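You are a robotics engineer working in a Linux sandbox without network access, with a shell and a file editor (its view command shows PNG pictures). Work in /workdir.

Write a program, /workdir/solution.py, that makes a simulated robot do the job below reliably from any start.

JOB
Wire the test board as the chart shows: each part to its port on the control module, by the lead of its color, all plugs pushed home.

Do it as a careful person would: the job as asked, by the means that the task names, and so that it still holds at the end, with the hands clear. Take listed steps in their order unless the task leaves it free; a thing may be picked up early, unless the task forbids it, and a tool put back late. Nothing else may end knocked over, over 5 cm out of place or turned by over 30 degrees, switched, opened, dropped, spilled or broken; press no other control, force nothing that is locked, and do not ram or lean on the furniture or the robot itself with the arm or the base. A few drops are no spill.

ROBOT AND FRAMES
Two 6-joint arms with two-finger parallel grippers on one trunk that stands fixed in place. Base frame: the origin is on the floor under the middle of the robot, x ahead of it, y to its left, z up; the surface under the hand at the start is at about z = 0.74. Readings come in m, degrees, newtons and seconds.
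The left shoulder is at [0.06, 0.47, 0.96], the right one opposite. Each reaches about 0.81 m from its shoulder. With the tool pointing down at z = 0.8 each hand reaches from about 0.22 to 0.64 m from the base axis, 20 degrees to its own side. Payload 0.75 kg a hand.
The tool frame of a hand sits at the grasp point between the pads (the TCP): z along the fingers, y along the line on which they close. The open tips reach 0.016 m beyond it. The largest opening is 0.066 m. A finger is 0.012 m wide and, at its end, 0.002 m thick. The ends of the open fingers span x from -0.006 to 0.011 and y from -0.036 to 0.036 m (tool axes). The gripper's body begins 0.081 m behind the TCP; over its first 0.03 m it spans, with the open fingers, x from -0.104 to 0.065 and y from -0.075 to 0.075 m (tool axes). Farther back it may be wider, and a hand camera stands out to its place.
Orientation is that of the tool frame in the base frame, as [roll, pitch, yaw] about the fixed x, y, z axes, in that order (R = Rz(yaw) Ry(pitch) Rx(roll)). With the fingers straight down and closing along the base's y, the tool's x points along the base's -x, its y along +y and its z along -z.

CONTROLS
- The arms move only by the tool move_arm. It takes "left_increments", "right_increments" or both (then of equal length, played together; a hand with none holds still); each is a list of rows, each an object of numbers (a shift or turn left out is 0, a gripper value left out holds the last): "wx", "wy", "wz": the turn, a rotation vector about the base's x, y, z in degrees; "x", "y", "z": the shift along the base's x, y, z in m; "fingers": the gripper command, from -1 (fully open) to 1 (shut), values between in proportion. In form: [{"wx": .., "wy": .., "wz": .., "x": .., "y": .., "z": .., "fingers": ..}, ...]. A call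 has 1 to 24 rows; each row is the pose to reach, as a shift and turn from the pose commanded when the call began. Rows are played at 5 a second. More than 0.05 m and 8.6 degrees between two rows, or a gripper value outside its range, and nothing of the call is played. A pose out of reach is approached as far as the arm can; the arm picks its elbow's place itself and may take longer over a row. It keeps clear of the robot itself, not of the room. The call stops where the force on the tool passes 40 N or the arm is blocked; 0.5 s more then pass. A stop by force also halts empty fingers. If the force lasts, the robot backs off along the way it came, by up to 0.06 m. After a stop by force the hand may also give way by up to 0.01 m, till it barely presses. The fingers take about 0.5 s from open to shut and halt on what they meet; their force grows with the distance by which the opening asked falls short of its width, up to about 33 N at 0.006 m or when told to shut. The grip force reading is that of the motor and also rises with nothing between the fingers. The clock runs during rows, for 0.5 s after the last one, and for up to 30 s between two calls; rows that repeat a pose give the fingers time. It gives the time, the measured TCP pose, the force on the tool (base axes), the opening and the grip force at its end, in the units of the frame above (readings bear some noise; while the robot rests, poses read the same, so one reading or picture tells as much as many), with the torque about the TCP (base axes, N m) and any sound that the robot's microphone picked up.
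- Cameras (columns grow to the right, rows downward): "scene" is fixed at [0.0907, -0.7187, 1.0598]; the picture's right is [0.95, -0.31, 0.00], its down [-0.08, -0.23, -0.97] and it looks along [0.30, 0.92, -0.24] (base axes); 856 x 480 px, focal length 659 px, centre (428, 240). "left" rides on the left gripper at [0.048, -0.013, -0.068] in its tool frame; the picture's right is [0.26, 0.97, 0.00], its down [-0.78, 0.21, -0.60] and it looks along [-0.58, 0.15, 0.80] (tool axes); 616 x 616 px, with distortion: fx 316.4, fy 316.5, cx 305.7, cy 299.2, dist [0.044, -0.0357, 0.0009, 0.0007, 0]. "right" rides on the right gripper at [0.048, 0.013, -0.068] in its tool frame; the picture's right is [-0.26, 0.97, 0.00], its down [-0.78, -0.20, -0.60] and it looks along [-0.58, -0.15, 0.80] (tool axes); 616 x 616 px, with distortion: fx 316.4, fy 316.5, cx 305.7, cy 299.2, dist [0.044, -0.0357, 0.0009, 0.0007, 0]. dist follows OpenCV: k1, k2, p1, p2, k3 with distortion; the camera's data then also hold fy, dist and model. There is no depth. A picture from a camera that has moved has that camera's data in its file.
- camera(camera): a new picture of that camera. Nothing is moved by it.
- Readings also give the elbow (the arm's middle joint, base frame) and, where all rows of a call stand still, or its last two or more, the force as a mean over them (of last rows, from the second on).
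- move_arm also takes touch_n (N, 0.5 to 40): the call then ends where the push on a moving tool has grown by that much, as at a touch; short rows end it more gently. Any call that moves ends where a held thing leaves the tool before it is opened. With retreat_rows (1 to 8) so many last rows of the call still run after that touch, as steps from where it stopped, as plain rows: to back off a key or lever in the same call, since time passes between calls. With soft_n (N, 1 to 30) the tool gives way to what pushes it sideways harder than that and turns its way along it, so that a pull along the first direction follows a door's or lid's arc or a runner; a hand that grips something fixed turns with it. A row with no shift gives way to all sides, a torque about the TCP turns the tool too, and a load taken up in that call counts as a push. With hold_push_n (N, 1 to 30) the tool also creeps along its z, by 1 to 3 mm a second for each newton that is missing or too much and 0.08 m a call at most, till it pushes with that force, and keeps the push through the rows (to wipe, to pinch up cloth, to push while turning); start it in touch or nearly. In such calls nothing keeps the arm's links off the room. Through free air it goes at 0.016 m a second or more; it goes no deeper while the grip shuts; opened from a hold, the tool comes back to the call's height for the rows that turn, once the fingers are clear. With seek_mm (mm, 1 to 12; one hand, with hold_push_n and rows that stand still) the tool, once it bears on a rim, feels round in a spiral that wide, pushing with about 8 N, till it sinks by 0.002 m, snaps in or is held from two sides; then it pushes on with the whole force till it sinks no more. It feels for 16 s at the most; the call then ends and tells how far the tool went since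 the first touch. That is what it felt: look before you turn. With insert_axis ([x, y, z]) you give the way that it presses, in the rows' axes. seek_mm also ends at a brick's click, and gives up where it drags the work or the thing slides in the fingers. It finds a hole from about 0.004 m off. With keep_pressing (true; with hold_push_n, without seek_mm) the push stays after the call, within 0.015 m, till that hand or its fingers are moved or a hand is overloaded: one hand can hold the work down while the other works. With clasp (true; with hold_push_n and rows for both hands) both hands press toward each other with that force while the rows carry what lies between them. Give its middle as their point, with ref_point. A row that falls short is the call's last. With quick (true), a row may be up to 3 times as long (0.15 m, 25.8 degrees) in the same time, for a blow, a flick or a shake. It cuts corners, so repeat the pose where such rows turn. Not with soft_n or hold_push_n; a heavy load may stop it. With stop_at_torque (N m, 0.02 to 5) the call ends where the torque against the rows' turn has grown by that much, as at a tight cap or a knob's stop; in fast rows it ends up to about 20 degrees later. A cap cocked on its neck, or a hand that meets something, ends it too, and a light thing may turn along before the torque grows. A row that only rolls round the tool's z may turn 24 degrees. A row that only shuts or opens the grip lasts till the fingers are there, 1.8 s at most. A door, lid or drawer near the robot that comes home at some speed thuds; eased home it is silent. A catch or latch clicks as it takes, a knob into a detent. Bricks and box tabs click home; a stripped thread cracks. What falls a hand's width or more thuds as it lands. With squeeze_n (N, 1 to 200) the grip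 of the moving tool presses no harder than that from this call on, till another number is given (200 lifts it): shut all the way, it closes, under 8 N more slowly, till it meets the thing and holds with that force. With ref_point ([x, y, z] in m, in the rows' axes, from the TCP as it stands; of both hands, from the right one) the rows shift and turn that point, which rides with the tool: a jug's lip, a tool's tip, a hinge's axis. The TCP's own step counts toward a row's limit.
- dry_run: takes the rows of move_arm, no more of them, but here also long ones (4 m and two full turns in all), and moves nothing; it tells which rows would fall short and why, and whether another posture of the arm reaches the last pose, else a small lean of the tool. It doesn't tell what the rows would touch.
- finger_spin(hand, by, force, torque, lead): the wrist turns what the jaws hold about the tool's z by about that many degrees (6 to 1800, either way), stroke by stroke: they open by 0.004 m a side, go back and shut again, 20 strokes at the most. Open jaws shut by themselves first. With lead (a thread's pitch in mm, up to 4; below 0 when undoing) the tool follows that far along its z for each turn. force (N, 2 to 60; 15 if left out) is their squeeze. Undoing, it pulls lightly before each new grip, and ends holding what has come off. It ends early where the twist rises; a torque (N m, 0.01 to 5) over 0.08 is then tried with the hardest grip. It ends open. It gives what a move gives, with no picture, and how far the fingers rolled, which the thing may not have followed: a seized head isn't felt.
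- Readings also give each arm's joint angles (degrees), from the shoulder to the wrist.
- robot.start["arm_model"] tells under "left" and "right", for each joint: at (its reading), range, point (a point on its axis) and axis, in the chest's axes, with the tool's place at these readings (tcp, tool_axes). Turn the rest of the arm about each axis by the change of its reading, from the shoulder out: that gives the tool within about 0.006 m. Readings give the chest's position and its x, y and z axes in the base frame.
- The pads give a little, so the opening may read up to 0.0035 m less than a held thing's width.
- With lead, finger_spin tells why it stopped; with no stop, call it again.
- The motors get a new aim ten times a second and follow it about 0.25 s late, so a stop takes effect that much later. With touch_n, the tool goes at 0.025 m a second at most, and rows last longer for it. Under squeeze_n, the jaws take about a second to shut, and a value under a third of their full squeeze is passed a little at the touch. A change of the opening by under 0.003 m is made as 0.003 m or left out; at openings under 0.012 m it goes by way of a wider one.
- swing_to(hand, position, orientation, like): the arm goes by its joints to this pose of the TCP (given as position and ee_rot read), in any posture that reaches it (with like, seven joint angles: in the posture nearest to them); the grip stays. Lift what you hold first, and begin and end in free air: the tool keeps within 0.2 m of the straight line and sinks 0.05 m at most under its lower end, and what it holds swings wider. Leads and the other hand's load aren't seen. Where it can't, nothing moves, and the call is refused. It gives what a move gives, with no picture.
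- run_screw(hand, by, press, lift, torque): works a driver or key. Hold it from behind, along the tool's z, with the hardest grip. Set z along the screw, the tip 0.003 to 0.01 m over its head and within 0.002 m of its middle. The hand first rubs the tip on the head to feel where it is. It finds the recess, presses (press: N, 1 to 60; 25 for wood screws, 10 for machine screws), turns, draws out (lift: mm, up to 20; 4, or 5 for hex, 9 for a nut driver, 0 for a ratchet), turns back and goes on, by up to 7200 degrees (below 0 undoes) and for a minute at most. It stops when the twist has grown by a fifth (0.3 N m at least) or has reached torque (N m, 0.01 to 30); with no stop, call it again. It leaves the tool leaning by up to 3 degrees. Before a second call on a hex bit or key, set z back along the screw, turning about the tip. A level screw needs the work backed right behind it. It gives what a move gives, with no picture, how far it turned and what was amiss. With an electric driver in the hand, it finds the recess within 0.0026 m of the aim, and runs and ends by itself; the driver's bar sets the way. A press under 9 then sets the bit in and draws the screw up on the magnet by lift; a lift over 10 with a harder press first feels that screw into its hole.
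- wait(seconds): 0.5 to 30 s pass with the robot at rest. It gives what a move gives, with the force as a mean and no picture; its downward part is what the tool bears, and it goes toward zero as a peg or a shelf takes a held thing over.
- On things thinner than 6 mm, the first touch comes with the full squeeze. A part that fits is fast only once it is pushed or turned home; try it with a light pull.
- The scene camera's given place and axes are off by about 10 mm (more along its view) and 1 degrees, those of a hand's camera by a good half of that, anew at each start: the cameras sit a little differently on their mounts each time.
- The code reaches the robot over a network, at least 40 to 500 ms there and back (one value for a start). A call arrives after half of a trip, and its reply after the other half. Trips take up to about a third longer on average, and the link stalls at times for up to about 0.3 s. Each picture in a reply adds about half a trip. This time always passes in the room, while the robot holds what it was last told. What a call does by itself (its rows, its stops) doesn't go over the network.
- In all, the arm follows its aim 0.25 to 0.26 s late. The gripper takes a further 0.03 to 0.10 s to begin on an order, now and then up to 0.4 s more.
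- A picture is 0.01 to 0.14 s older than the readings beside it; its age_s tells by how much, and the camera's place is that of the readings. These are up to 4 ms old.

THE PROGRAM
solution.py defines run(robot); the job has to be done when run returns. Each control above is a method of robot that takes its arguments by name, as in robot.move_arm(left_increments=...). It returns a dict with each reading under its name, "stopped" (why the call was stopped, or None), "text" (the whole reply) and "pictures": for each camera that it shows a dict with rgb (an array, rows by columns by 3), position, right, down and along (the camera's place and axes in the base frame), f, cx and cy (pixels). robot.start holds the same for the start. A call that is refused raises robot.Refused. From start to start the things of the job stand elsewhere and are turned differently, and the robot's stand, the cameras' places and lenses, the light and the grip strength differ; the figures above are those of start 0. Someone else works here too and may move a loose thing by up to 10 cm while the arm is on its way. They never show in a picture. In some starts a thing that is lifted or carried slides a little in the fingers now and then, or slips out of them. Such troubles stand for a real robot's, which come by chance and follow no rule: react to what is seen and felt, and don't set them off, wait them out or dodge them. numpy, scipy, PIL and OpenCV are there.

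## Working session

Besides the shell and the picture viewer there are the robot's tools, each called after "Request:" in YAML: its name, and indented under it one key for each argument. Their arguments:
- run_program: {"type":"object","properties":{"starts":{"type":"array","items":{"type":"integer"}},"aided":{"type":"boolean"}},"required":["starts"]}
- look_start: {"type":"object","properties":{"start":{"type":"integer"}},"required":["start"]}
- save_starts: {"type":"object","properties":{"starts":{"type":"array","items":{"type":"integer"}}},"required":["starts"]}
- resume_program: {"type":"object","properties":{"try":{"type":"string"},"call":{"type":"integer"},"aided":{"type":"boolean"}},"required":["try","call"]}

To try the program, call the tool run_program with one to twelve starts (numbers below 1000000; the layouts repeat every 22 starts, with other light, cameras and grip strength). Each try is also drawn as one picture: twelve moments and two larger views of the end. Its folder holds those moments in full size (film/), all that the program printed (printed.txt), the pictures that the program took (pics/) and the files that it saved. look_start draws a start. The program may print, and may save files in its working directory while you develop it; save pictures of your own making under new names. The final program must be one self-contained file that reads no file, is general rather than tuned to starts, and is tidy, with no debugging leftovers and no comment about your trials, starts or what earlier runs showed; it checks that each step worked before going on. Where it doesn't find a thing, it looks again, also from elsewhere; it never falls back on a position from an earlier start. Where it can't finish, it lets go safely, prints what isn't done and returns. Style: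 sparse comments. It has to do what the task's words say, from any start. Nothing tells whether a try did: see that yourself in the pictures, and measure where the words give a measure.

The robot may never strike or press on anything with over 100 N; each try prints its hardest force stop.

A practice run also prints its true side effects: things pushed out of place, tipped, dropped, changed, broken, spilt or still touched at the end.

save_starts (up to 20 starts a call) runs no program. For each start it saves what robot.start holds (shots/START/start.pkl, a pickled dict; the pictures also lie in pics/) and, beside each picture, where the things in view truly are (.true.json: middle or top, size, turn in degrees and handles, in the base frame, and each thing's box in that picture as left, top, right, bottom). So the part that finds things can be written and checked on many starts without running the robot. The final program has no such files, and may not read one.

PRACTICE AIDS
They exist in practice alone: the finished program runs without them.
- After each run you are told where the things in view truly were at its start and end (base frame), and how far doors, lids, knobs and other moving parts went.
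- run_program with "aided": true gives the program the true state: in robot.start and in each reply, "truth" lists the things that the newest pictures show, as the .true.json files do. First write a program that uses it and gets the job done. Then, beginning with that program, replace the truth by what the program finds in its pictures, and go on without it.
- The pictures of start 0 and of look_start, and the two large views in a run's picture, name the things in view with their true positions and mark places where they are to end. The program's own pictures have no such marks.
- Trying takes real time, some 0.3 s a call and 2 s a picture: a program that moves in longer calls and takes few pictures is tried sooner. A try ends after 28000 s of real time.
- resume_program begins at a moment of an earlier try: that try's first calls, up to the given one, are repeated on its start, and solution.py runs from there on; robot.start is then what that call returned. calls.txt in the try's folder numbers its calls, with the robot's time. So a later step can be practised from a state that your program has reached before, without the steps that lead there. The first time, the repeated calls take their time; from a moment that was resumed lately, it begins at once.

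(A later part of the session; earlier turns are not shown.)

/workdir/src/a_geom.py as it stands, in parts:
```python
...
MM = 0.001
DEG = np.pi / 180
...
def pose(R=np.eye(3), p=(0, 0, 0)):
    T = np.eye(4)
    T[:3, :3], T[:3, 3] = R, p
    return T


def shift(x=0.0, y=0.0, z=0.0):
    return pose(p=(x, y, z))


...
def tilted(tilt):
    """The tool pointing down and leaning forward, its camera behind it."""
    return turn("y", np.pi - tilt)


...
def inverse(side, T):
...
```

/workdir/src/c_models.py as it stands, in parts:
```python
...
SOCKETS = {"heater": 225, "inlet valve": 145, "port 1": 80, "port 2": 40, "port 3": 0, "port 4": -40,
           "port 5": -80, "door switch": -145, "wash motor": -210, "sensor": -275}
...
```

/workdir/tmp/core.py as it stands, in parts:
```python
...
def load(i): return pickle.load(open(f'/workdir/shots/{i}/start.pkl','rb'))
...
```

View /workdir/tmp/v.png

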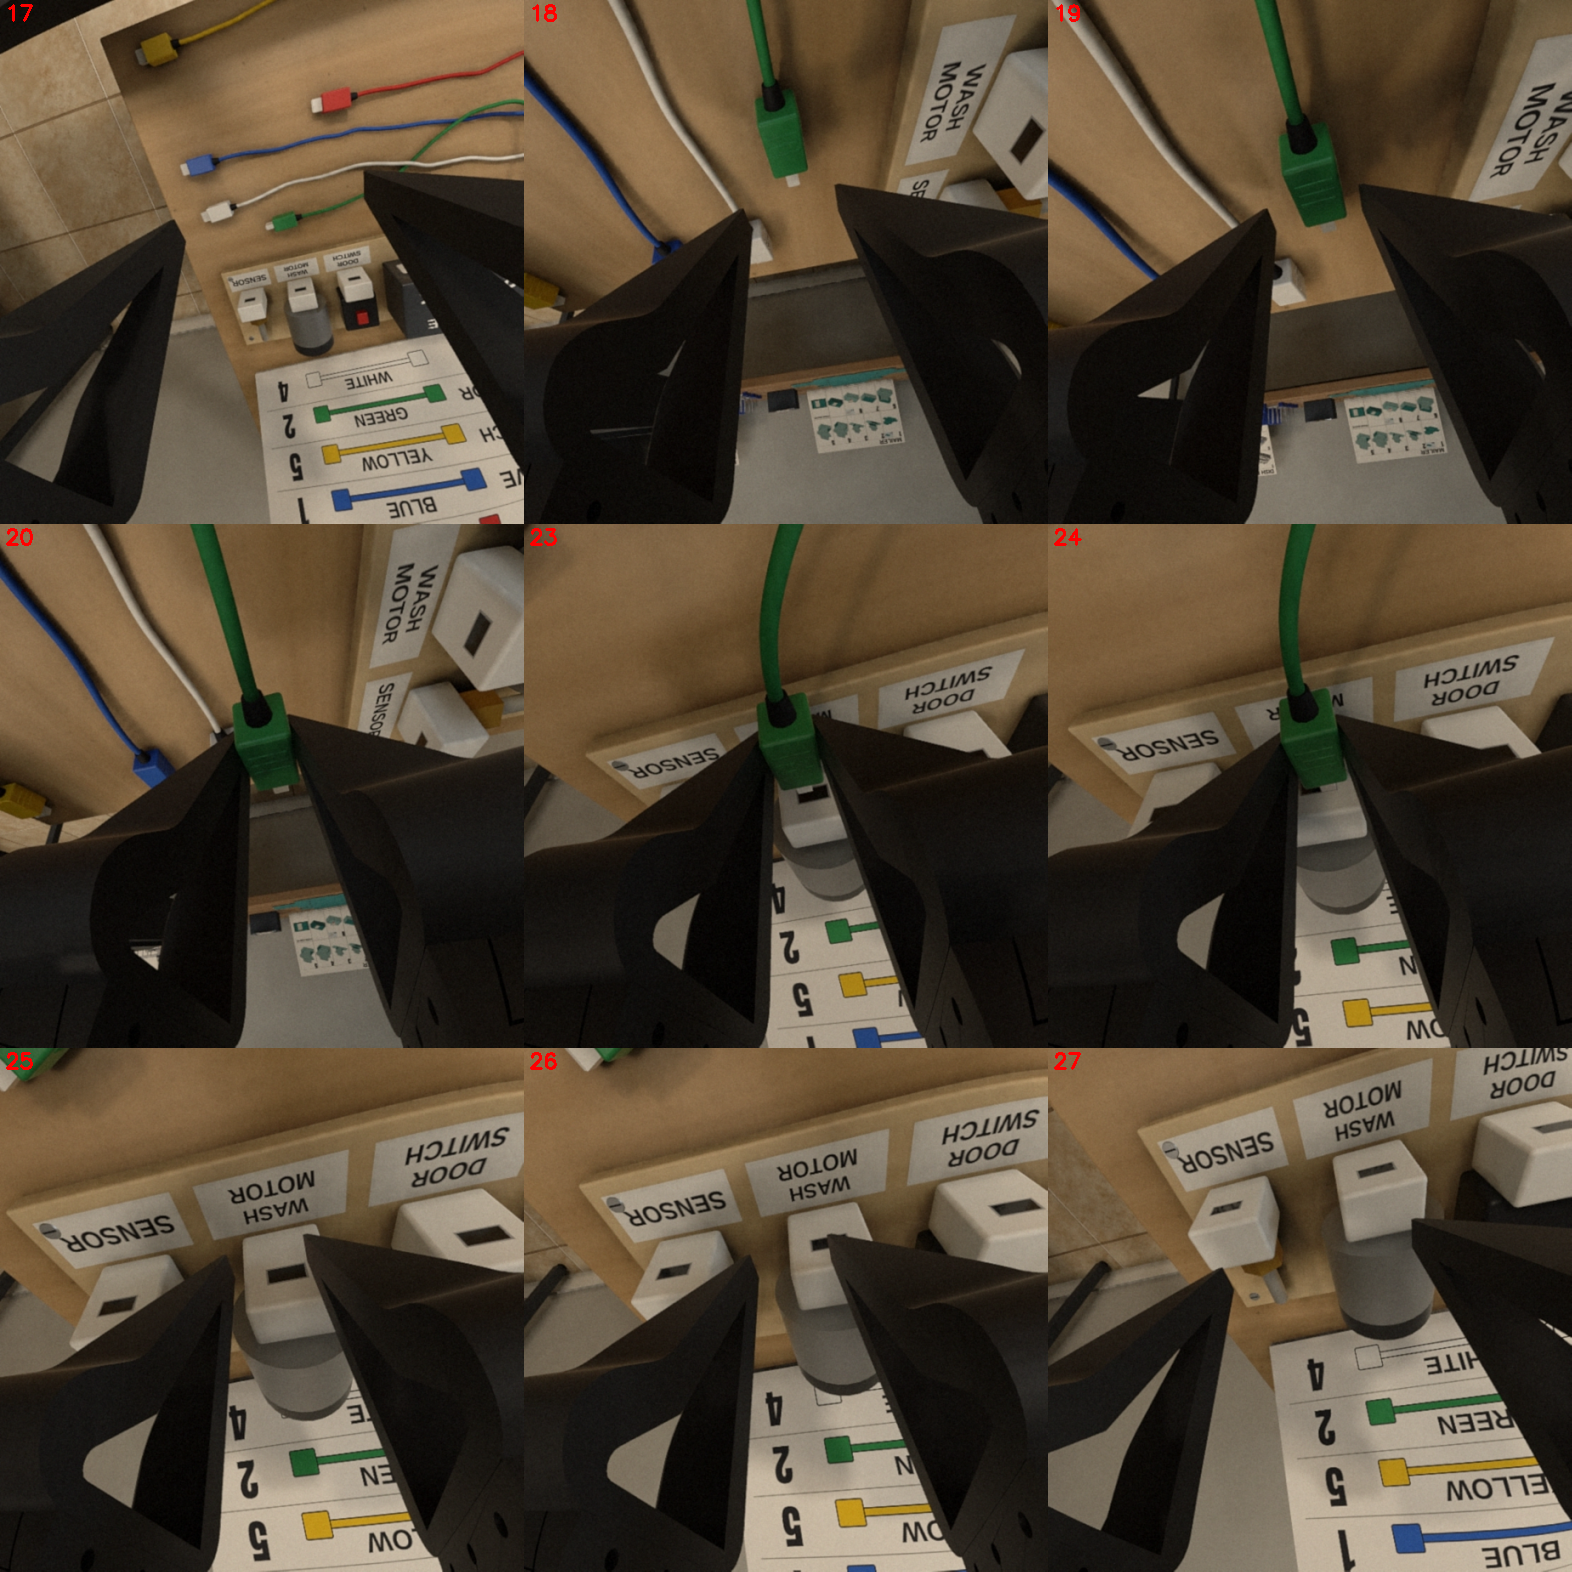

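```bash
cd /workdir; cat > tmp/a.py <<'E'
import pickle,numpy as np
L=pickle.load(open('runs/009_start0/log.pkl','rb'))
for i,(n,k,e) in enumerate(L,1):
    if n=='camera': 
        if 55<i<66 or 30<i<41: print(i,'camera',np.round(e['pic']['position'],4))
        continue
    if 55<i<66 or 30<i<41:
        s='left' if 'left_increments' in k else 'right'
        rows=k[s+'_increments']
        print(i,len(rows),{a:round(b,4) for a,b in rows[-1].items()},{a:b for a,b in k.items() if 'incr' not in a})
        print('    ',e['t'],e[s+'_position'],e[s+'_ee_rot'],e[s+'_ft_force'],e[s+'_opening'],e['stopped'])
print(L[62][2]['text'])
print(L[62][1])
E
python3 tmp/a.py; sed -n 140,260p runs/009_start0/printed.txt | cut -c1-300 | grep -v "^right_\|^chest\|elbow"
```

```text
31 camera [0.3893 0.146  0.8338]
32 3 {'wx': 0.0, 'wy': 0.0, 'wz': 0.0, 'x': 0.0, 'y': 0.0, 'z': 0.0} {'hold_push_n': 30, 'seek_mm': 4, 'insert_axis': [0.9999222753151692, 0.0077105694485503995, 0.009797471475498849]}
     68.7 [0.4783, 0.1533, 0.7922] [178.8, 21.5, 173.3] [-0.9, -1.0, 5.1] 0.0169 stopped in row 3 (left hand): the force on the tool passed its limit at 40 N (the readings are from after the stop); the commanded pose is now the measured one
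33 camera [0.4077 0.1468 0.8369]
34 4 {'wx': 0.0, 'wy': 0.0, 'wz': 0.0, 'x': 0.0, 'y': 0.0, 'z': 0.0} {}
     71.2 [0.478, 0.1534, 0.7919] [178.7, 21.4, 172.7] [-1.2, 0.0, -1.0] 0.0268 None
35 camera [0.4077 0.1473 0.8368]
36 3 {'wx': -0.6284, 'wy': -0.8979, 'wz': 0.0942, 'x': 0.0015, 'y': -0.0006, 'z': 0.0602} {}
     73.2 [0.4779, 0.1542, 0.8402] [178.5, 21.3, 172.7] [1.4, -0.9, -4.0] 0.0268 None
37 camera [0.4078 0.148  0.8852]
38 5 {'wx': 0.4577, 'wy': 19.6465, 'wz': 1.7789, 'x': 0.0055, 'y': 0.0071, 'z': 0.0144} {}
     75.7 [0.485, 0.1593, 0.8701] [-179.0, 3.3, 175.4] [-7.6, 4.8, -0.2] 0.0659 None
39 camera [0.433  0.1518 0.9349]
40 13 {'wx': 2.3035, 'wy': -0.9766, 'wz': -0.2001, 'x': -0.1511, 'y': 0.2935, 'z': 0.1332} {}
     79.8 [0.337, 0.4513, 1.0046] [179.2, 3.9, 175.4] [4.7, -0.5, -0.3] 0.0659 None
56 camera [ 0.4013 -0.083   0.8453]
57 3 {'wx': 0.0, 'wy': 0.0, 'wz': 0.0, 'x': 0.0, 'y': 0.0, 'z': 0.0} {'hold_push_n': 30, 'seek_mm': 4, 'insert_axis': [0.999948101673566, 0.008042769521713773, 0.00625362437719614]}
     125.3 [0.4808, -0.0881, 0.7898] [-176.8, 11.2, -172.3] [-14.4, 2.3, 1.9] 0.0148 None
58 camera [ 0.4192 -0.0797  0.8459]
59 4 {'wx': 0.0, 'wy': 0.0, 'wz': 0.0, 'x': 0.0, 'y': 0.0, 'z': 0.0} {}
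     127.8 [0.4955, -0.0975, 0.7922] [-176.9, 12.3, -172.0] [-6.6, 0.9, -6.9] 0.027 None
60 camera [ 0.433  -0.0895  0.8469]
61 3 {'wx': 0.7718, 'wy': -0.6886, 'wz': -0.1795, 'x': 0.0004, 'y': 0.0006, 'z': 0.0609} {}
     129.8 [0.497, -0.1057, 0.8067] [-175.0, 9.8, -172.4] [10.1, 14.7, -18.7] 0.0272 None
62 camera [ 0.4367 -0.0946  0.8638]
63 5 {'wx': 0.4505, 'wy': 10.3, 'wz': -3.495, 'x': -0.0123, 'y': 0.0065, 'z': 0.0446} {}
     131.8 [0.5111, -0.1191, 0.8325] [-174.1, 9.5, -174.6] [3.1, 1.8, 1.9] 0.0661 stopped in row 4 (right hand): the force on the tool passed its limit at 40 N (the readings are from after the stop); the commanded pose is now the measured one
64 camera [ 0.4514 -0.105   0.8894]
65 14 {'wx': 1.9644, 'wy': 9.8049, 'wz': -1.9939, 'x': -0.1869, 'y': -0.3138, 'z': 0.1701} {}
     136.1 [0.3263, -0.4301, 1.0064] [-177.1, -0.1, -176.6] [6.3, 0.8, 0.3] 0.0661 None
t: 131.8
left_position: [0.3346, 0.4517, 1.0051]
left_ee_rot: [179.1, 3.8, 175.3]
left_ft_force: [1.6, 1.1, 0.0]
left_ft_torque: [-0.02, -0.01, 0.03]
left_opening: 0.0659
left_finger_force: 0.0
left_joint angles: [4.5, -17.2, 0.0, 118.7, -1.0, 74.7, 0.0]
left_elbow: [0.028, 0.4721, 1.2639]
right_position: [0.5111, -0.1191, 0.8325]
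right_ee_rot: [-174.1, 9.5, -174.6]
right_ft_force: [3.1, 1.8, 1.9]
right_ft_torque: [-0.05, 0.13, -0.04]
right_opening: 0.0661
right_finger_force: 0.0
right_joint angles: [41.4, 49.6, 0.0, 56.0, -10.9, 70.5, 39.8]
right_elbow: [0.26, -0.2929, 1.109]
right joints allow a turn about the tool's z of: [130.0, -210.0]
chest position: [-0.0, -0.0, 0.9601]
chest axes: [[1.0, 0.0, 0.0], [0.0, 1.0, 0.0], [0.0, 0.0, 1.0]]
stops so far: 2, the hardest at 40 N
stopped in row 4 (right hand): the force on the tool passed its limit at 40 N (the readings are from after the stop); the commanded pose is now the measured one
{'right_increments': [{'wx': -0.01042778394548679, 'wy': -0.022891653339957727, 'wz': -0.13025755814945655, 'x': -0.000938765361284899, 'y': -0.0010762064273806826, 'z': 0.02453523247500422, 'fingers': -1.0}, {'wx': -0.017024030299192392, 'wy': -0.04158005165943592, 'wz': -0.27308975326994034, 'x': -0.0019316426156107402, 'y': -0.0021847371415237155, 'z': 0.049044509751680176}, {'wx': -0.3980378615513095, 'wy': 5.653160279831066, 'wz': -2.2986777120524455, 'x': -0.006713071779753221, 'y': 0.0011004983741050023, 'z': 0.038134148357189424}, {'wx': 0.45054032066606786, 'wy': 10.299998696788816, 'wz': -3.494987164101221, 'x': -0.012318738534400853, 'y': 0.006459720434993099, 'z': 0.04463059059703878}, {'wx': 0.45054032066606786, 'wy': 10.299998696788816, 'wz': -3.494987164101221, 'x': -0.012318738534400853, 'y': 0.006459720434993099, 'z': 0.04463059059703878}]}
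board (92, 0.78, (17, 19)) plug in socket frame [  0.05   0.14   0.03 -18.5    0.22   0.82]
  miss [ 0.06  0.15 -0.13 -0.95  0.57 -0.44]
   [call 81 pic 34 left]
inhand 0.74 [(54, 80), (21, 21), (9, 13)] [ 0.44 -0.12  0.61 -0.95  0.38  2.05]
board (89, 0.75, (10, 12)) plug in socket frame [ -0.     1.13  -0.12 -14.17   2.17  -0.41]
   [call 82] stopped in row 3 (left hand): it sank and bears again, or is held from two sides; the commanded pose is now the measured one t: 166.8 left_position: [0.4864, 0.3424, 0.7913] left_ee_rot: [180.0, 10.6, 174.5] left_ft_force: [-1.2, -0.9, 5.7] left_mean force: [-14.66, 2.77, 5.61] left_ft_
t: 166.8
left_position: [0.4864, 0.3424, 0.7913]
left_ee_rot: [180.0, 10.6, 174.5]
left_ft_force: [-1.2, -0.9, 5.7]
left_mean force: [-14.66, 2.77, 5.61]
left_ft_torque: [-0.04, -0.15, 0.06]
left_opening: 0.0169
left_finger_force: 33.2
left_joint angles: [17.7, 28.1, 0.0, 106.0, -3.8, 35.6, 15.1]
left joints allow a turn about the tool's z of: [190.0, -160.0]
the left tool went since the first touch: [0.0073, -0.0004, -0.0002]
heard: snap
stops so far: 2, the hardest at 40 N
stopped in row 3 (left hand): it sank and bears again, or is held from two sides; the commanded pose is now the measured one
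by joints [ 0.59  5.23 -0.03  2.27 -0.26 -2.19]
   [call 83 pic 35 left]
inhand 0.71 [(62, 81), (21, 21), (0, 15)] [-0.27 -4.07  0.7  -1.47  0.45  3.19]
seen [-0.1   1.33  0.13  1.72 -0.51 -0.75]
   [call 85 pic 36 left]
   [call 87 pic 37 left]
   [call 89 pic 38 left]
[{'name': 'red plug', 'centre': [0.491, 0.345, 0.78], 'size': [0.018, 0.016, 0.038], 'yaw': -90.0, 'tilt': 90, 'foot_top_z': [0.772, 0.788]}, {'name': 'red plug', 'centre': [0.308, 0.036, 0.748], 'size': [0.018, 0.016, 0.038], 'yaw': 179.0, 'tilt': 90, 'foot_top_z': [0.74, 0.756]}] [486.83 350.42 77
===== left blue 1 inlet valve 15 20 4 (0, 2)
   [call 91 pic 39 left]
plugs [array([ -0.95,  -1.95,  90.46, 361.34, 250.92, 742.55])]
   [call 93 pic 40 left]
hover 0.94 True [0.2  1.04 0.32 1.01 0.4  0.25]
  miss [ 0.1  -0.03  0.19  0.5   0.06  1.52]
   [call 95 pic 41 left]
hover 0.82 True [ 0.32  0.74 -0.21  0.13 -0.16  0.02]
  miss [ 0.14 -0.07  0.12  0.64  0.2  -1.66]
grip 0.0169 33.1
   [call 99 pic 42 left]
inhand 0.7 [(48, 80), (21, 21), (11, 13)] [ 0.75 -0.31  0.06  0.77  0.11  1.82]
   [call 101 pic 43 left]
inhand 0.68 [(48, 80), (21, 21), (9, 13)] [ 0.17 -0.39  0.54  0.99  0.32  1.64]
board (87, 0.82, (24, 24)) plug in socket frame [ -0.97  -0.38   1.07 -32.76   1.31  -0.36]
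  miss [-0.11 -0.05 -0.13  0.45 -0.15  0.55]
   [call 103 pic 44 left]
inhand 0.69 [(48, 80), (21, 21), (10, 13)] [ 0.02 -0.65  0.44  1.04  0.29  1.7 ]
board (96, 0.84, (18, 18)) plug in socket frame [ -0.    -0.28   0.01 -22.58  -0.79   3.2 ]
  miss [ 0.07  0.06 -0.21  0.75 -0.03  0.09]
   [call 105 pic 45 left]
inhand 0.66 [(43, 80), (21, 21), (11, 13)] [ 0.52 -0.22  0.59  0.95  0.38  1.53]
board (94, 0.75, (0, 0)) plug in socket frame [  0.6    0.36  -0.   -13.14  -0.05   2.77]
   [call 106] stopped in row 3 (left hand): it sank and bears again, or is held from two sides; the commanded pose is now the measured one t: 207.1 left_position: [0.4781, 0.2603, 0.7945] left_ee_rot: [179.7, 13.1, 174.7] left_ft_force: [-3.1, 1.9, 3.6] left_mean force: [-14.97, 4.79, 4.51] left_ft_
t: 207.1
left_position: [0.4781, 0.2603, 0.7945]
left_ee_rot: [179.7, 13.1, 174.7]
left_ft_force: [-3.1, 1.9, 3.6]
left_mean force: [-14.97, 4.79, 4.51]
left_ft_torque: [-0.22, -0.29, 0.04]
left_opening: 0.0167
left_finger_force: 33.1
left_joint angles: [29.0, 30.3, 0.0, 101.5, -9.2, 36.7, 30.6]
left joints allow a turn about the tool's z of: [200.0, -140.0]
the left tool went since the first touch: [0.0056, 0.0, 0.0008]
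stops so far: 2, the hardest at 40 N
stopped in row 3 (left hand): it sank and bears again, or is held from two sides; the commanded pose is now the measured one
by joints [ 1.39  4.88  0.4  -3.15 -0.09  0.83]
   [call 107 pic 46 left]
inhand 0.63 [(52, 80), (19, 21), (0, 12)] [-0.36  1.22  0.84  0.93  0.55  0.93]
seen [ 0.54  6.31  0.78 -3.28 -0.16  0.16]
   [call 109 pic 47 left]
   [call 111 pic 48 left]
   [call 113 pic 49 left]
[{'name': 'blue plug', 'centre': [0.487, 0.265, 0.781], 'size': [0.018, 0.016, 0.038], 'yaw': -90.0, 'tilt': 87, 'foot_top_z': [0.772, 0.79]}, {'name': 'blue plug', 'centre': [0.337, -0.057, 0.748], 'size': [0.018, 0.016, 0.038], 'yaw': -177.0, 'tilt': 90, 'foot_top_z': [0.74, 0.756]}] [488.32 270.3
   [call 115 pic 50 scene]
```

```bash
cd /workdir
cat > tmp/a.py <<'E'
exec(open('tmp/core.py').read())
import glob
s=load(0)
for j in s['arm_model']['left']['joints'] if 'joints' in s['arm_model']['left'] else s['arm_model']['left']: print(j)
def truth(i):
    out=[]
    for f in sorted(glob.glob(f'shots/{i}/pics/*.true.json')):
        d=json.load(open(f)); d=d if isinstance(d,list) else d.get('things',d)
        for t in d:
            k={a:b for a,b in t.items() if a!='box'}
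            if k not in out: out.append(k)
    return out
for t in truth(0): print(t)
E
python3 tmp/a.py | cut -c1-250
```

```text
at
range
point
axis
slides
tcp
tool_axes
{'name': 'yellow lead', 'centre': [0.215, 0.031, 0.743], 'corners': [[0.213, 0.212, 0.748], [0.216, -0.15, 0.748], [0.216, -0.15, 0.748], [0.213, 0.212, 0.748]], 'top_z': 0.748}
{'name': 'yellow plug', 'centre': [0.212, 0.237, 0.748], 'size': [0.018, 0.016, 0.038], 'yaw': 1.0, 'tilt': 90, 'foot_top_z': [0.74, 0.756]}
{'name': 'yellow plug', 'centre': [0.217, -0.175, 0.748], 'size': [0.018, 0.016, 0.038], 'yaw': -179.0, 'tilt': 90, 'foot_top_z': [0.74, 0.756]}
{'name': 'red lead', 'centre': [0.318, 0.19, 0.743], 'corners': [[0.309, 0.01, 0.748], [0.309, 0.01, 0.748], [0.331, 0.371, 0.748], [0.331, 0.371, 0.748]], 'top_z': 0.748}
{'name': 'red plug', 'centre': [0.332, 0.396, 0.748], 'size': [0.018, 0.016, 0.038], 'yaw': -3.0, 'tilt': 90, 'foot_top_z': [0.74, 0.756]}
{'name': 'red plug', 'centre': [0.308, -0.015, 0.748], 'size': [0.018, 0.016, 0.038], 'yaw': 176.0, 'tilt': 90, 'foot_top_z': [0.74, 0.756]}
{'name': 'white lead', 'centre': [0.384, 0.036, 0.743], 'corners': [[0.386, -0.144, 0.748], [0.386, -0.144, 0.748], [0.412, 0.214, 0.748], [0.412, 0.214, 0.748]], 'top_z': 0.748}
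{'name': 'white plug', 'centre': [0.42, 0.238, 0.748], 'size': [0.018, 0.016, 0.038], 'yaw': -19.0, 'tilt': 90, 'foot_top_z': [0.74, 0.756]}
{'name': 'white plug', 'centre': [0.388, -0.168, 0.748], 'size': [0.018, 0.016, 0.038], 'yaw': -176.0, 'tilt': 90, 'foot_top_z': [0.74, 0.756]}
{'name': 'blue lead', 'centre': [0.349, 0.033, 0.743], 'corners': [[0.331, -0.147, 0.748], [0.331, -0.147, 0.748], [0.373, 0.212, 0.748], [0.373, 0.212, 0.748]], 'top_z': 0.748}
{'name': 'blue plug', 'centre': [0.373, 0.237, 0.748], 'size': [0.018, 0.016, 0.038], 'yaw': 0.0, 'tilt': 90, 'foot_top_z': [0.74, 0.756]}
{'name': 'blue plug', 'centre': [0.33, -0.172, 0.748], 'size': [0.018, 0.016, 0.038], 'yaw': 179.0, 'tilt': 90, 'foot_top_z': [0.74, 0.756]}
{'name': 'green lead', 'centre': [0.407, 0.114, 0.743], 'corners': [[0.389, 0.294, 0.748], [0.425, -0.066, 0.748], [0.425, -0.066, 0.748], [0.389, 0.294, 0.748]], 'top_z': 0.748}
{'name': 'green plug', 'centre': [0.386, 0.319, 0.748], 'size': [0.018, 0.016, 0.038], 'yaw': 6.0, 'tilt': 90, 'foot_top_z': [0.74, 0.756]}
{'name': 'green plug', 'centre': [0.428, -0.091, 0.748], 'size': [0.018, 0.016, 0.038], 'yaw': -174.0, 'tilt': 90, 'foot_top_z': [0.74, 0.756]}
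{'name': 'thumb nut', 'centre': [0.51, 0.591, 0.864], 'size': [0.026, 0.026, 0.016], 'yaw': -90.0, 'tilt': 0, 'foot_top_z': [0.856, 0.871]}
```

```bash
cd /workdir; ls shots/0 shots/0/pics; cat > tmp/a.py <<'E'
exec(open('tmp/core.py').read())
import glob
s=load(0)
m=s['arm_model']['left']; print(m['range'], m['slides'])
def truth(i):
    out=[]
    for f in sorted(glob.glob(f'shots/{i}/pics/*.true.json')):
        d=json.load(open(f)); d=d if isinstance(d,list) else d.get('things',d)
        for t in d:
            k={a:b for a,b in t.items() if a!='box'}
            if k not in out: out.append(k)
    return out
print(set(t['name'] for i in range(22) for t in truth(i)))
for i in range(22):
    T=truth(i); s=f'{i:2d} '
    for c in ('red','blue','yellow','green','white'):
        P=sorted([t for t in T if t['name']==c+' plug'],key=lambda t:-t['centre'][1])
        s+=c[0]+' '+' '.join('%3d,%4d,%4d'%(t['centre'][0]*1e3,t['centre'][1]*1e3,(t['yaw']+90+180)%360-180) for t in P)+' | '
    print(s, [(t['name'],t['centre']) for t in T if 'plug' not in t['name'] and 'lead' not in t['name']])
E
python3 tmp/a.py | cut -c1-330
```

```text
shots/0:
pics
start.pkl

shots/0/pics:
000_left.json
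000_left.png
000_left.true.json
000_right.json
000_right.png
000_right.true.json
000_scene.json
000_scene.png
000_scene.true.json
[[-175.0, 175.0], [-104.0, 70.0], [0.0, 0.0], [2.0, 178.0], [-175.0, 175.0], [-105.0, 126.0], [-175.0, 175.0]] [False, False, False, False, False, False, False]
{'red plug', 'yellow plug', 'wiring chart', 'thumb nut', 'green plug', 'red lead', 'white lead', 'white plug', 'blue lead', 'blue plug', 'green lead', 'yellow lead', 'scaled impeller'}
 0 r 332, 396,  87 308, -15, -94 | b 373, 237,  90 330,-172, -91 | y 212, 237,  91 217,-175, -89 | g 386, 319,  96 428, -91, -84 | w 420, 238,  71 388,-168, -86 |  [('thumb nut', [0.51, 0.591, 0.864])]
 1 r 291, 253, 102 302,-157, -94 | b 406, 258,  84 359,-151, -97 | y 344, 412,  86 290,   5,-102 | g 413, 345,  91 454, -65, -84 | w 486, 403,  76 412,   4, -86 |  [('thumb nut', [0.56, 0.591, 0.864])]
 2 r 346, 324,  80 272, -79, -86 | b 396, 186,  80 324,-219,-102 | y 232, 220,  95 267,-190, -82 | g 412, 282,  94 441,-129, -86 | w 280, 321, 100 338, -85, -93 |  [('scaled impeller', [0.495, 0.45, 0.752])]
 3 r 269, 337,  95 304, -73, -85 | b 343, 247,  93 370,-164, -86 | y 246, 188,  89 240,-224, -91 | g 358, 184,  94 392,-226, -85 | w 306, 173,  95 338,-237, -85 |  [('thumb nut', [0.51, 0.491, 0.864])]
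 4 r 267, 225,  89 251,-186, -92 | b 346, 200,  90 346,-212, -90 | y 227, 325,  94 235, -87, -93 | g 411, 183,  93 434,-228, -87 | w 266, 300, 103 334,-107, -80 |  [('scaled impeller', [0.495, 0.45, 0.752])]
 5 r 396, 489,  83 349,  80, -96 | b 384, 293,  92 424,-116, -84 | y 223, 306,  88 212,-106, -92 | g 429, 285,  90 349,-113, -94 | w 313, 342,  85 277, -68, -95 |  [('scaled impeller', [0.495, 0.55, 0.752])]
 6 r 412, 358,  82 353, -50, -98 | b 427, 266,  90 427,-146, -90 | y 270, 208,  94 302,-202, -86 | g 472, 225,  90 475,-187, -90 | w 408, 235,  82 373,-175, -93 |  [('thumb nut', [0.56, 0.541, 0.864])]
 7 r 292, 267, 102 353,-134, -99 | b 430, 372,  86 400, -39, -94 | y 370, 431,  83 305,  24, -98 | g 466, 283,  88 454,-129, -92 | w 376, 322, 104 323, -75,-101 |  [('thumb nut', [0.56, 0.641, 0.864])]
 8 r 412, 364,  88 396, -47, -92 | b 494, 306,  90 491,-106, -90 | y 262, 274,  94 292,-137, -86 | g 458, 205,  91 467,-207, -89 | w 370, 226,  88 352,-185, -92 |  [('scaled impeller', [0.545, 0.45, 0.752])]
 9 r 283, 307,  81 221,-101, -96 | b 388, 272,  86 361,-140, -94 | y 245, 384,  90 245, -28, -93 | g 437, 383,  87 416, -29, -93 | w 359, 420,  89 354,   8, -91 |  [('thumb nut', [0.51, 0.641, 0.864])]
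10 r 267, 170,  85 251,-241, -92 | b 308, 252, 108 394,-151, -78 | y 248, 275, 107 354,-116, -61 | g 411, 145,  92 429,-267, -88 | w 306, 188, 101 319,-220, -87 |  [('wiring chart', [0.731, -0.008, 0.873])]
11 r 316, 407,  87 294,  -5, -93 | b 379, 371,  91 383, -41, -89 | y 234, 252,  94 261,-159, -86 | g 420, 390,  92 435, -22, -88 | w 339, 264,  86 312,-147, -94 |  [('thumb nut', [0.51, 0.591, 0.864])]
12 r 332, 267,  89 334,-145, -90 | b 457, 379,  87 429, -32, -96 | y 315, 401,  87 314, -12, -90 | g 477, 302,  85 437,-108,-103 | w 389, 312,  90 387,-100, -90 |  [('thumb nut', [0.56, 0.591, 0.864])]
13 r 219, 188, 100 292,-218, -76 | b 324, 225,  98 373,-184, -86 | y 312, 117,  96 265,-288, -95 | g 433, 139,  83 379,-269, -99 | w 278, 261,  94 308,-150, -90 |  [('thumb nut', [0.51, 0.491, 0.864])]
14 r 421, 485, 104 320, 102,-116 | b 361, 325,  92 409, -82, -80 | y 358, 465,  97 412,  56, -85 | g 442, 305,  92 459,-107, -88 | w 312, 386, 110 371, -16, -97 |  [('thumb nut', [0.56, 0.641, 0.864])]
15 r 322, 287,  92 342,-124, -84 | b 360, 186,  99 427,-221, -81 | y 292, 206,  96 338,-199, -68 | g 424, 212,  98 477,-196, -87 | w 480, 340,  79 369, -56,-112 |  []
16 r 320, 444,  84 301,  34, -93 | b 378, 284,  82 323,-124, -98 | y 243, 423,  86 218,  11, -93 | g 387, 387,  95 424, -23, -85 | w 339, 315,  69 253, -87,-101 |  [('thumb nut', [0.51, 0.641, 0.864])]
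17 r 373, 350,  83 322, -59, -97 | b 439, 245,  93 461,-166, -87 | y 275, 303,  90 272,-109, -90 | g 459, 378,  94 484, -33, -86 | w 412, 386,  90 409, -26, -90 |  [('thumb nut', [0.56, 0.591, 0.864])]
18 r 348, 318,  90 349, -94, -90 | b 421, 296,  93 433,-116, -85 | y 405, 355,  88 397, -57, -97 | g 457, 225,  92 470,-187, -88 | w 389, 214,  90 381,-198, -91 |  [('scaled impeller', [0.545, 0.45, 0.752])]
19 r 339, 169,  99 404,-238, -81 | b 423, 331,  92 436, -81, -88 | y 289, 216,  98 345,-192, -82 | g 487, 236,  88 476,-176, -92 | w 387, 314,  87 362, -97, -97 |  [('scaled impeller', [0.545, 0.45, 0.752])]
20 r 317, 307,  92 320,-104, -94 | b 410, 190,  90 412,-222, -90 | y 303, 250,  89 298,-162, -91 | g 475, 362,  91 485, -50, -89 | w 361, 181,  86 335,-230, -99 |  []
21 r 246, 285, 103 278,-125, -89 | b 399, 492,  86 368,  81, -96 | y 312, 439,  88 263,  39, -80 | g 333, 336, 103 425, -66, -77 | w 262, 380, 110 336, -23, -82 |  [('thumb nut', [0.51, 0.641, 0.864])]
```

```bash
cd /workdir; ls runs/009_start0/film; python3 - <<'E'
import json,glob
for f in glob.glob('shots/10/pics/*.true.json'):
    for t in json.load(open(f)) if isinstance(json.load(open(f)),list) else json.load(open(f))['things']:
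        if 'chart' in t['name']: print(t)
E
```

```text
00_0s.png
01_15s.png
02_37s.png
03_49s.png
04_61s.png
05_83s.png
06_95s.png
07_132s.png
08_152s.png
09_169s.png
10_207s.png
11_218s.png
{'name': 'wiring chart', 'centre': [0.731, -0.008, 0.873], 'size': [0.42, 0.193, 0.265], 'yaw': -97.0, 'tilt': 0, 'foot_top_z': [0.74, 1.005], 'box': [9, 99, 297, 380]}
{'name': 'wiring chart', 'centre': [0.731, -0.008, 0.873], 'size': [0.42, 0.193, 0.265], 'yaw': -97.0, 'tilt': 0, 'foot_top_z': [0.74, 1.005], 'box': [337, 297, 661, 563]}
{'name': 'wiring chart', 'centre': [0.731, -0.008, 0.873], 'size': [0.42, 0.193, 0.265], 'yaw': -97.0, 'tilt': 0, 'foot_top_z': [0.74, 1.005], 'box': [11, 344, 302, 582]}
```

View /workdir/runs/009_start0/film.png

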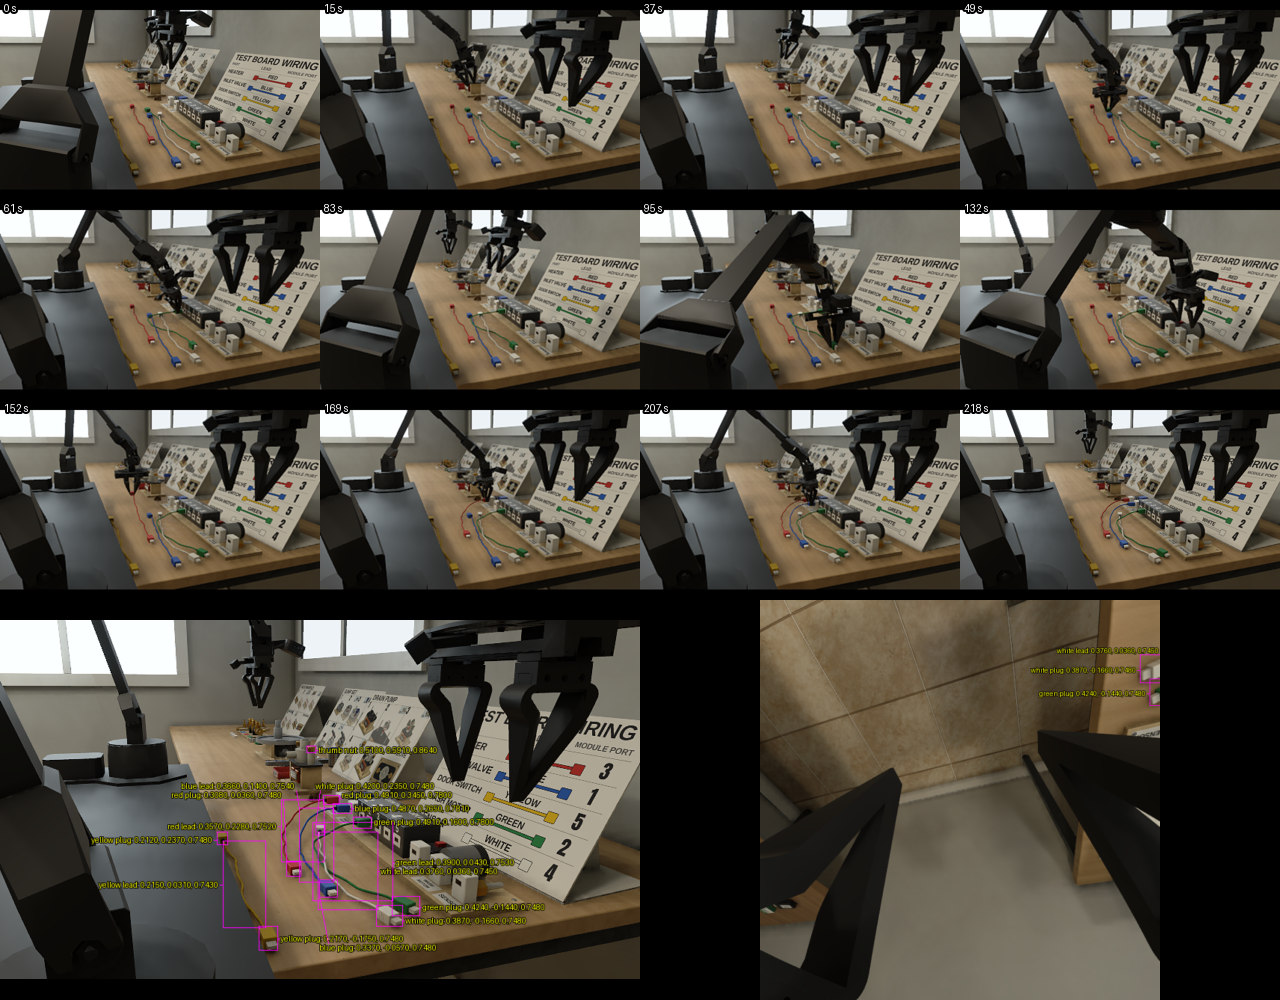

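```bash
cd /workdir; cat > tmp/a.py <<'E'
exec(open('tmp/core.py').read())
PAD=np.array([3.7,0,11.5])*MM
def grasp(tilt): return shift(-15.5*MM,0,0.5*MM)@tilted(tilt*DEG)@pose(p=-PAD)
for bx,by in ((.487,.012),(.487,.06),(.487,.115),(.487,.165),(.537,.012),(.537,.06),(.537,.115),(.537,.165)):
    print('board',bx,by)
    for s,y in SOCKETS.items():
        o=f'  {s:12s}'
        for side in ('left','right'):
            r=[]
            for t in (0,10,20,30,35,40):
                q=inverse(side,shift(bx,by+y*MM,.778)@grasp(t))/DEG
                r.append('%3.0f/%3.0f'%(q[1],q[4]) if q[1]<78 else '   -   ')
            o+=' '+side[0]+' '+' '.join(r)
        if s!='inlet valve' or by>.1: print(o)
E
python3 tmp/a.py
```

```text
board 0.487 0.012
  heater       l  49/ 55  44/ 42  41/ 30  40/ 23  40/ 22  40/ 24 r    -       -       -       -       -       -   
  port 1       l  65/ 71  59/ 58  56/ 47  54/ 40  53/ 38  53/ 37 r    -       -       -       -       -       -   
  port 2       l  74/ 80  66/ 65  62/ 53  59/ 46  58/ 43  58/ 42 r    -       -       -       -       -       -   
  port 3       l    -     76/ 75  69/ 61  66/ 52  65/ 50  64/ 48 r    -       -     76/ 68  71/ 58  69/ 54  69/ 52
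  port 4       l    -       -       -     75/ 62  73/ 58  72/ 55 r    -     71/ 70  66/ 58  63/ 50  62/ 47  62/ 45
  port 5       l    -       -       -       -       -       -    r  70/ 76  63/ 62  59/ 51  57/ 43  56/ 41  56/ 40
  door switch  l    -       -       -       -       -       -    r  59/ 65  54/ 52  51/ 42  49/ 35  49/ 33  49/ 33
  wash motor   l    -       -       -       -       -       -    r  52/ 58  47/ 45  44/ 34  43/ 27  43/ 26  43/ 27
  sensor       l    -       -       -       -       -       -    r  47/ 53  42/ 40  39/ 28  38/ 20  38/ 20  39/ 23
board 0.487 0.06
  heater       l  45/ 52  41/ 39  38/ 26  37/ 18  37/ 18  37/ 21 r    -       -       -       -       -       -   
  port 1       l  58/ 64  53/ 52  50/ 41  48/ 34  48/ 32  48/ 32 r    -       -       -       -       -       -   
  port 2       l  64/ 70  58/ 57  55/ 46  53/ 39  52/ 37  52/ 37 r    -       -       -       -       -       -   
  port 3       l  72/ 77  65/ 63  60/ 52  58/ 44  57/ 42  57/ 41 r    -       -       -       -       -       -   
  port 4       l    -     74/ 72  67/ 60  64/ 51  63/ 48  63/ 47 r    -       -       -     73/ 60  71/ 56  70/ 53
  port 5       l    -       -       -     73/ 60  71/ 56  70/ 53 r    -     74/ 72  67/ 60  64/ 51  63/ 48  63/ 47
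  door switch  l    -       -       -       -       -       -    r  67/ 72  61/ 59  57/ 48  55/ 41  54/ 39  54/ 38
  wash motor   l    -       -       -       -       -       -    r  57/ 63  52/ 50  49/ 40  47/ 32  47/ 31  47/ 31
  sensor       l    -       -       -       -       -       -    r  51/ 57  46/ 44  43/ 33  42/ 25  41/ 24  42/ 26
board 0.487 0.115
  heater       l  43/ 49  38/ 35  35/ 22  34/ 12  34/ 14  35/ 19 r    -       -       -       -       -       -   
  inlet valve  l  47/ 54  43/ 40  40/ 28  38/ 20  38/ 20  39/ 23 r    -       -       -       -       -       -   
  port 1       l  52/ 58  48/ 46  45/ 35  43/ 27  43/ 26  43/ 28 r    -       -       -       -       -       -   
  port 2       l  57/ 62  52/ 50  48/ 39  47/ 32  47/ 31  47/ 31 r    -       -       -       -       -       -   
  port 3       l  62/ 67  56/ 55  53/ 44  51/ 37  51/ 35  51/ 35 r    -       -       -       -       -       -   
  port 4       l  68/ 74  62/ 61  58/ 50  56/ 42  55/ 40  55/ 39 r    -       -       -       -       -       -   
  port 5       l    -     70/ 68  64/ 57  62/ 48  61/ 46  61/ 44 r    -       -       -     77/ 64  75/ 60  74/ 57
  door switch  l    -       -       -     76/ 62  74/ 58  73/ 55 r    -     71/ 70  65/ 58  62/ 49  62/ 47  62/ 45
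  wash motor   l    -       -       -       -       -       -    r  65/ 70  59/ 57  55/ 47  53/ 39  53/ 38  53/ 37
  sensor       l    -       -       -       -       -       -    r  56/ 62  51/ 49  48/ 38  46/ 31  46/ 30  46/ 31
board 0.487 0.165
  heater       l  41/ 48  36/ 33  33/ 19  32/  8  32/ 11  33/ 18 r    -       -       -       -       -       -   
  inlet valve  l  44/ 51  40/ 37  37/ 24  35/ 15  35/ 16  36/ 20 r    -       -       -       -       -       -   
  port 1       l  48/ 55  44/ 41  41/ 30  39/ 22  39/ 22  40/ 24 r    -       -       -       -       -       -   
  port 2       l  51/ 58  47/ 45  44/ 34  42/ 26  42/ 25  43/ 27 r    -       -       -       -       -       -   
  port 3       l  55/ 61  51/ 49  47/ 38  46/ 31  46/ 29  46/ 30 r    -       -       -       -       -       -   
  port 4       l  60/ 66  55/ 53  52/ 43  50/ 36  50/ 34  50/ 34 r    -       -       -       -       -       -   
  port 5       l  67/ 72  61/ 59  57/ 48  55/ 41  54/ 39  54/ 38 r    -       -       -       -       -       -   
  door switch  l    -     74/ 72  67/ 60  64/ 51  63/ 48  63/ 47 r    -       -       -     73/ 60  71/ 56  70/ 53
  wash motor   l    -       -       -       -       -     77/ 59 r  76/ 82  68/ 66  63/ 55  60/ 47  59/ 44  59/ 43
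  sensor       l    -       -       -       -       -       -    r  62/ 68  57/ 55  53/ 45  52/ 37  51/ 36  51/ 35
board 0.537 0.012
  heater       l  56/ 62  51/ 48  47/ 35  45/ 25  45/ 22  45/ 22 r    -       -       -       -       -       -   
  port 1       l    -     68/ 66  62/ 52  59/ 43  58/ 39  58/ 37 r    -       -       -       -       -       -   
  port 2       l    -       -     70/ 60  65/ 49  64/ 45  64/ 43 r    -       -       -       -       -       -   
  port 3       l    -       -       -     74/ 58  72/ 53  70/ 50 r    -       -       -       -       -     76/ 55
  port 4       l    -       -       -       -       -       -    r    -       -     76/ 66  70/ 54  68/ 50  67/ 47
  port 5       l    -       -       -       -       -       -    r    -     74/ 71  66/ 57  63/ 46  62/ 43  61/ 41
  door switch  l    -       -       -       -       -       -    r  69/ 74  62/ 59  57/ 46  54/ 37  54/ 34  54/ 32
  wash motor   l    -       -       -       -       -       -    r  60/ 66  54/ 51  50/ 39  48/ 29  48/ 26  48/ 26
  sensor       l    -       -       -       -       -       -    r  54/ 60  49/ 46  45/ 32  43/ 22  43/ 19  43/ 20
board 0.537 0.06
  heater       l  53/ 59  48/ 44  44/ 31  42/ 20  42/ 17  42/ 18 r    -       -       -       -       -       -   
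  port 1       l  68/ 73  61/ 58  56/ 45  54/ 36  53/ 33  53/ 32 r    -       -       -       -       -       -   
  port 2       l  76/ 82  67/ 64  61/ 51  58/ 41  57/ 38  57/ 36 r    -       -       -       -       -       -   
  port 3       l    -     76/ 74  68/ 58  64/ 48  63/ 44  62/ 42 r    -       -       -       -       -       -   
  port 4       l    -       -       -     72/ 56  70/ 51  69/ 48 r    -       -       -       -       -       -   
  port 5       l    -       -       -       -       -       -    r    -       -       -     72/ 56  70/ 51  69/ 48
  door switch  l    -       -       -       -       -       -    r    -     70/ 67  64/ 54  60/ 44  59/ 40  59/ 38
  wash motor   l    -       -       -       -       -       -    r  66/ 72  59/ 57  55/ 44  53/ 35  52/ 32  52/ 31
  sensor       l    -       -       -       -       -       -    r  58/ 64  53/ 50  49/ 37  47/ 27  46/ 24  46/ 24
board 0.537 0.115
  heater       l  50/ 56  45/ 41  41/ 27  39/ 14  39/ 12  39/ 15 r    -       -       -       -       -       -   
  inlet valve  l  55/ 61  49/ 46  45/ 33  43/ 22  43/ 20  43/ 20 r    -       -       -       -       -       -   
  port 1       l  60/ 66  55/ 52  51/ 39  48/ 29  48/ 27  48/ 26 r    -       -       -       -       -       -   
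  port 2       l  65/ 71  59/ 56  55/ 44  52/ 34  51/ 31  51/ 30 r    -       -       -       -       -       -   
  port 3       l  72/ 78  64/ 62  59/ 49  56/ 39  56/ 36  55/ 35 r    -       -       -       -       -       -   
  port 4       l    -     72/ 70  65/ 55  62/ 45  61/ 42  60/ 40 r    -       -       -       -       -       -   
  port 5       l    -       -     74/ 64  68/ 52  67/ 48  66/ 46 r    -       -       -       -       -       -   
  door switch  l    -       -       -       -       -       -    r    -       -     75/ 66  69/ 53  68/ 49  67/ 46
  wash motor   l    -       -       -       -       -       -    r    -     68/ 65  62/ 52  59/ 42  58/ 39  58/ 37
  sensor       l    -       -       -       -       -       -    r  65/ 70  58/ 56  54/ 43  52/ 33  51/ 31  51/ 30
board 0.537 0.165
  heater       l  48/ 55  43/ 39  39/ 24  38/ 10  37/  7  38/ 13 r    -       -       -       -       -       -   
  inlet valve  l  51/ 58  46/ 43  43/ 29  41/ 17  40/ 15  41/ 17 r    -       -       -       -       -       -   
  port 1       l  56/ 62  50/ 47  47/ 34  44/ 24  44/ 21  44/ 22 r    -       -       -       -       -       -   
  port 2       l  59/ 65  54/ 51  50/ 38  47/ 28  47/ 25  47/ 25 r    -       -       -       -       -       -   
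  port 3       l  64/ 70  58/ 55  53/ 42  51/ 33  51/ 30  50/ 29 r    -       -       -       -       -       -   
  port 4       l  70/ 76  63/ 60  58/ 47  55/ 38  55/ 35  54/ 33 r    -       -       -       -       -       -   
  port 5       l    -     70/ 67  64/ 54  60/ 44  59/ 40  59/ 38 r    -       -       -       -       -       -   
  door switch  l    -       -       -     72/ 56  70/ 51  69/ 48 r    -       -       -       -       -       -   
  wash motor   l    -       -       -       -       -       -    r    -       -     71/ 62  67/ 50  65/ 47  65/ 44
  sensor       l    -       -       -       -       -       -    r  74/ 79  65/ 63  60/ 50  57/ 40  56/ 37  56/ 35
```

```bash
cd /workdir; ls runs; grep -rhn "reach" runs/*/printed.txt | cut -c1-330 | head -30; python3 - <<'E'
import pickle,glob
for f in sorted(glob.glob('runs/*/log.pkl')):
    L=pickle.load(open(f,'rb')); m=0
    def walk(o):
        global m
        if isinstance(o,dict):
            for k,v in o.items():
                if isinstance(k,str) and 'joint angles' in k: m=max(m,v[1])
                elif isinstance(v,(dict,list,tuple)): walk(v)
        elif isinstance(o,(list,tuple)):
            for v in o:
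                if isinstance(v,(dict,list,tuple)): walk(v)
    walk(L); print(f,m)
E
```

```text
003_start0
004_start0
005_start0
006_start1
006_start2
007_start1
007_start2
008_start0
008_start3
008_start5
008_start8
009_start0
runs/003_start0/log.pkl 71.0
runs/004_start0/log.pkl 67.2
runs/005_start0/log.pkl 43.2
runs/007_start1/log.pkl 0
runs/007_start2/log.pkl 0
runs/008_start0/log.pkl 45.9
runs/008_start3/log.pkl 45.7
runs/008_start5/log.pkl 46.4
runs/008_start8/log.pkl 45.8
runs/009_start0/log.pkl 64.4
```

```bash
cd /workdir; python3 - <<'E'
import pickle,glob
L=pickle.load(open('runs/003_start0/log.pkl','rb'))
def walk(o):
    if isinstance(o,dict):
        for k,v in o.items():
            if isinstance(k,str) and 'joint angles' in k and v[1]>62: print(k,v,o.get(k.split('_')[0]+'_position'),o.get(k.split('_')[0]+'_ee_rot'),[l for l in o.get('text','').split('\n') if ':' not in l[:28] or 'reach' in l])
            elif isinstance(v,(dict,list,tuple)): walk(v)
    elif isinstance(o,(list,tuple)):
        for v in o:
            if isinstance(v,(dict,list,tuple)): walk(v)
walk(L)
E
cat > tmp/a.py <<'E'
exec(open('tmp/core.py').read())
PAD=np.array([3.7,0,11.5])*MM
def grasp(tilt): return shift(-15.5*MM,0,0.5*MM)@tilted(tilt*DEG)@pose(p=-PAD)
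for bx,y in ((.537,.02),(.537,.01),(.487,-.025),(.487,-.015)):
    print(bx,y,[(t,np.round(inverse('left',shift(bx,y,.778)@grasp(t))[[1,2,4]]/DEG,1).tolist()) for t in (30,35,40,45,50,60)])
E
python3 tmp/a.py; grep -n "board" runs/008*/printed.txt | tail -12 | cut -c1-200; python3 -c "
import pickle
for k,v in pickle.load(open('/workdir/tmp/keep.pkl','rb')).items(): print(k,v[0][12:], (v[0][:12]*57.3).round(1))"
```

```text
right_joint angles [60.4, 69.8, 0.0, 25.3, -24.0, 71.8, 64.7] [0.4474, 0.0546, 0.8029] [179.5, 26.9, -179.6] ['right hand out of reach, approached as far as the arm can: row 1 (row 1: joint 2 at its end (1 is at the shoulder); short by 0.009 m and 1.0 degrees)', "right joints allow a turn about the tool's z of: [110.0, -240.0]"]
right_joint angles [60.4, 71.0, 0.0, 23.2, -24.0, 73.0, 64.4] [0.4481, 0.0544, 0.8007] [179.9, 26.8, -179.6] ['right hand out of reach, approached as far as the arm can: row 1 (row 1: joint 2 at its end (1 is at the shoulder); short by 0.029 m and 2.0 degrees)', "right joints allow a turn about the tool's z of: [110.0, -240.0]"]
0.537 0.02 [(30, [71.6, 36.4, 55.6]), (35, [69.9, 41.8, 51.2]), (40, [68.9, 46.2, 48.1]), (45, [68.5, 49.7, 46.3]), (50, [68.6, 52.4, 45.8]), (60, [70.1, 56.0, 48.4])]
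0.537 0.01 [(30, [74.2, 31.3, 58.2]), (35, [72.1, 37.4, 53.4]), (40, [70.9, 42.1, 50.0]), (45, [70.3, 45.9, 47.9]), (50, [70.3, 48.8, 47.2]), (60, [71.7, 52.5, 49.2])]
0.487 -0.025 [(30, [74.2, 31.2, 60.9]), (35, [72.5, 36.5, 57.1]), (40, [71.6, 40.7, 54.4]), (45, [71.3, 43.9, 53.0]), (50, [71.5, 46.3, 52.6]), (60, [73.2, 49.3, 54.8])]
0.487 -0.015 [(30, [71.5, 36.7, 58.3]), (35, [70.1, 41.4, 54.8]), (40, [69.4, 45.2, 52.5]), (45, [69.2, 48.1, 51.3]), (50, [69.5, 50.4, 51.2]), (60, [71.4, 53.2, 53.9])]
0 [0.48873535 0.12425143 0.77365148 0.00896588] [ 0.5  0.5  0.1 -1.   2.5 -4.3  0.3 -0.6  1.1  2.7 -1.8  3. ]
3 [0.49387007 0.02342584 0.769799   0.00480787] [-0.4  1.   0.2  1.5  0.3 -0.3 -0.6  0.7 -0.1  3.4 -0.3 -0.5]
5 [ 0.49847408  0.1617432   0.77265533 -0.00587581] [ 0.5 -0.1  0.5 -5.3 -2.6 -0.6 -0.2 -0.6  1.5  1.3 -1.6  3. ]
8 [ 0.54516781  0.06224194  0.77242283 -0.01192325] [-0.6  0.1  0.2 -2.1 -2.2 -3.7 -0.2 -0.   0.8 -0.1  0.6 -5.4]
```

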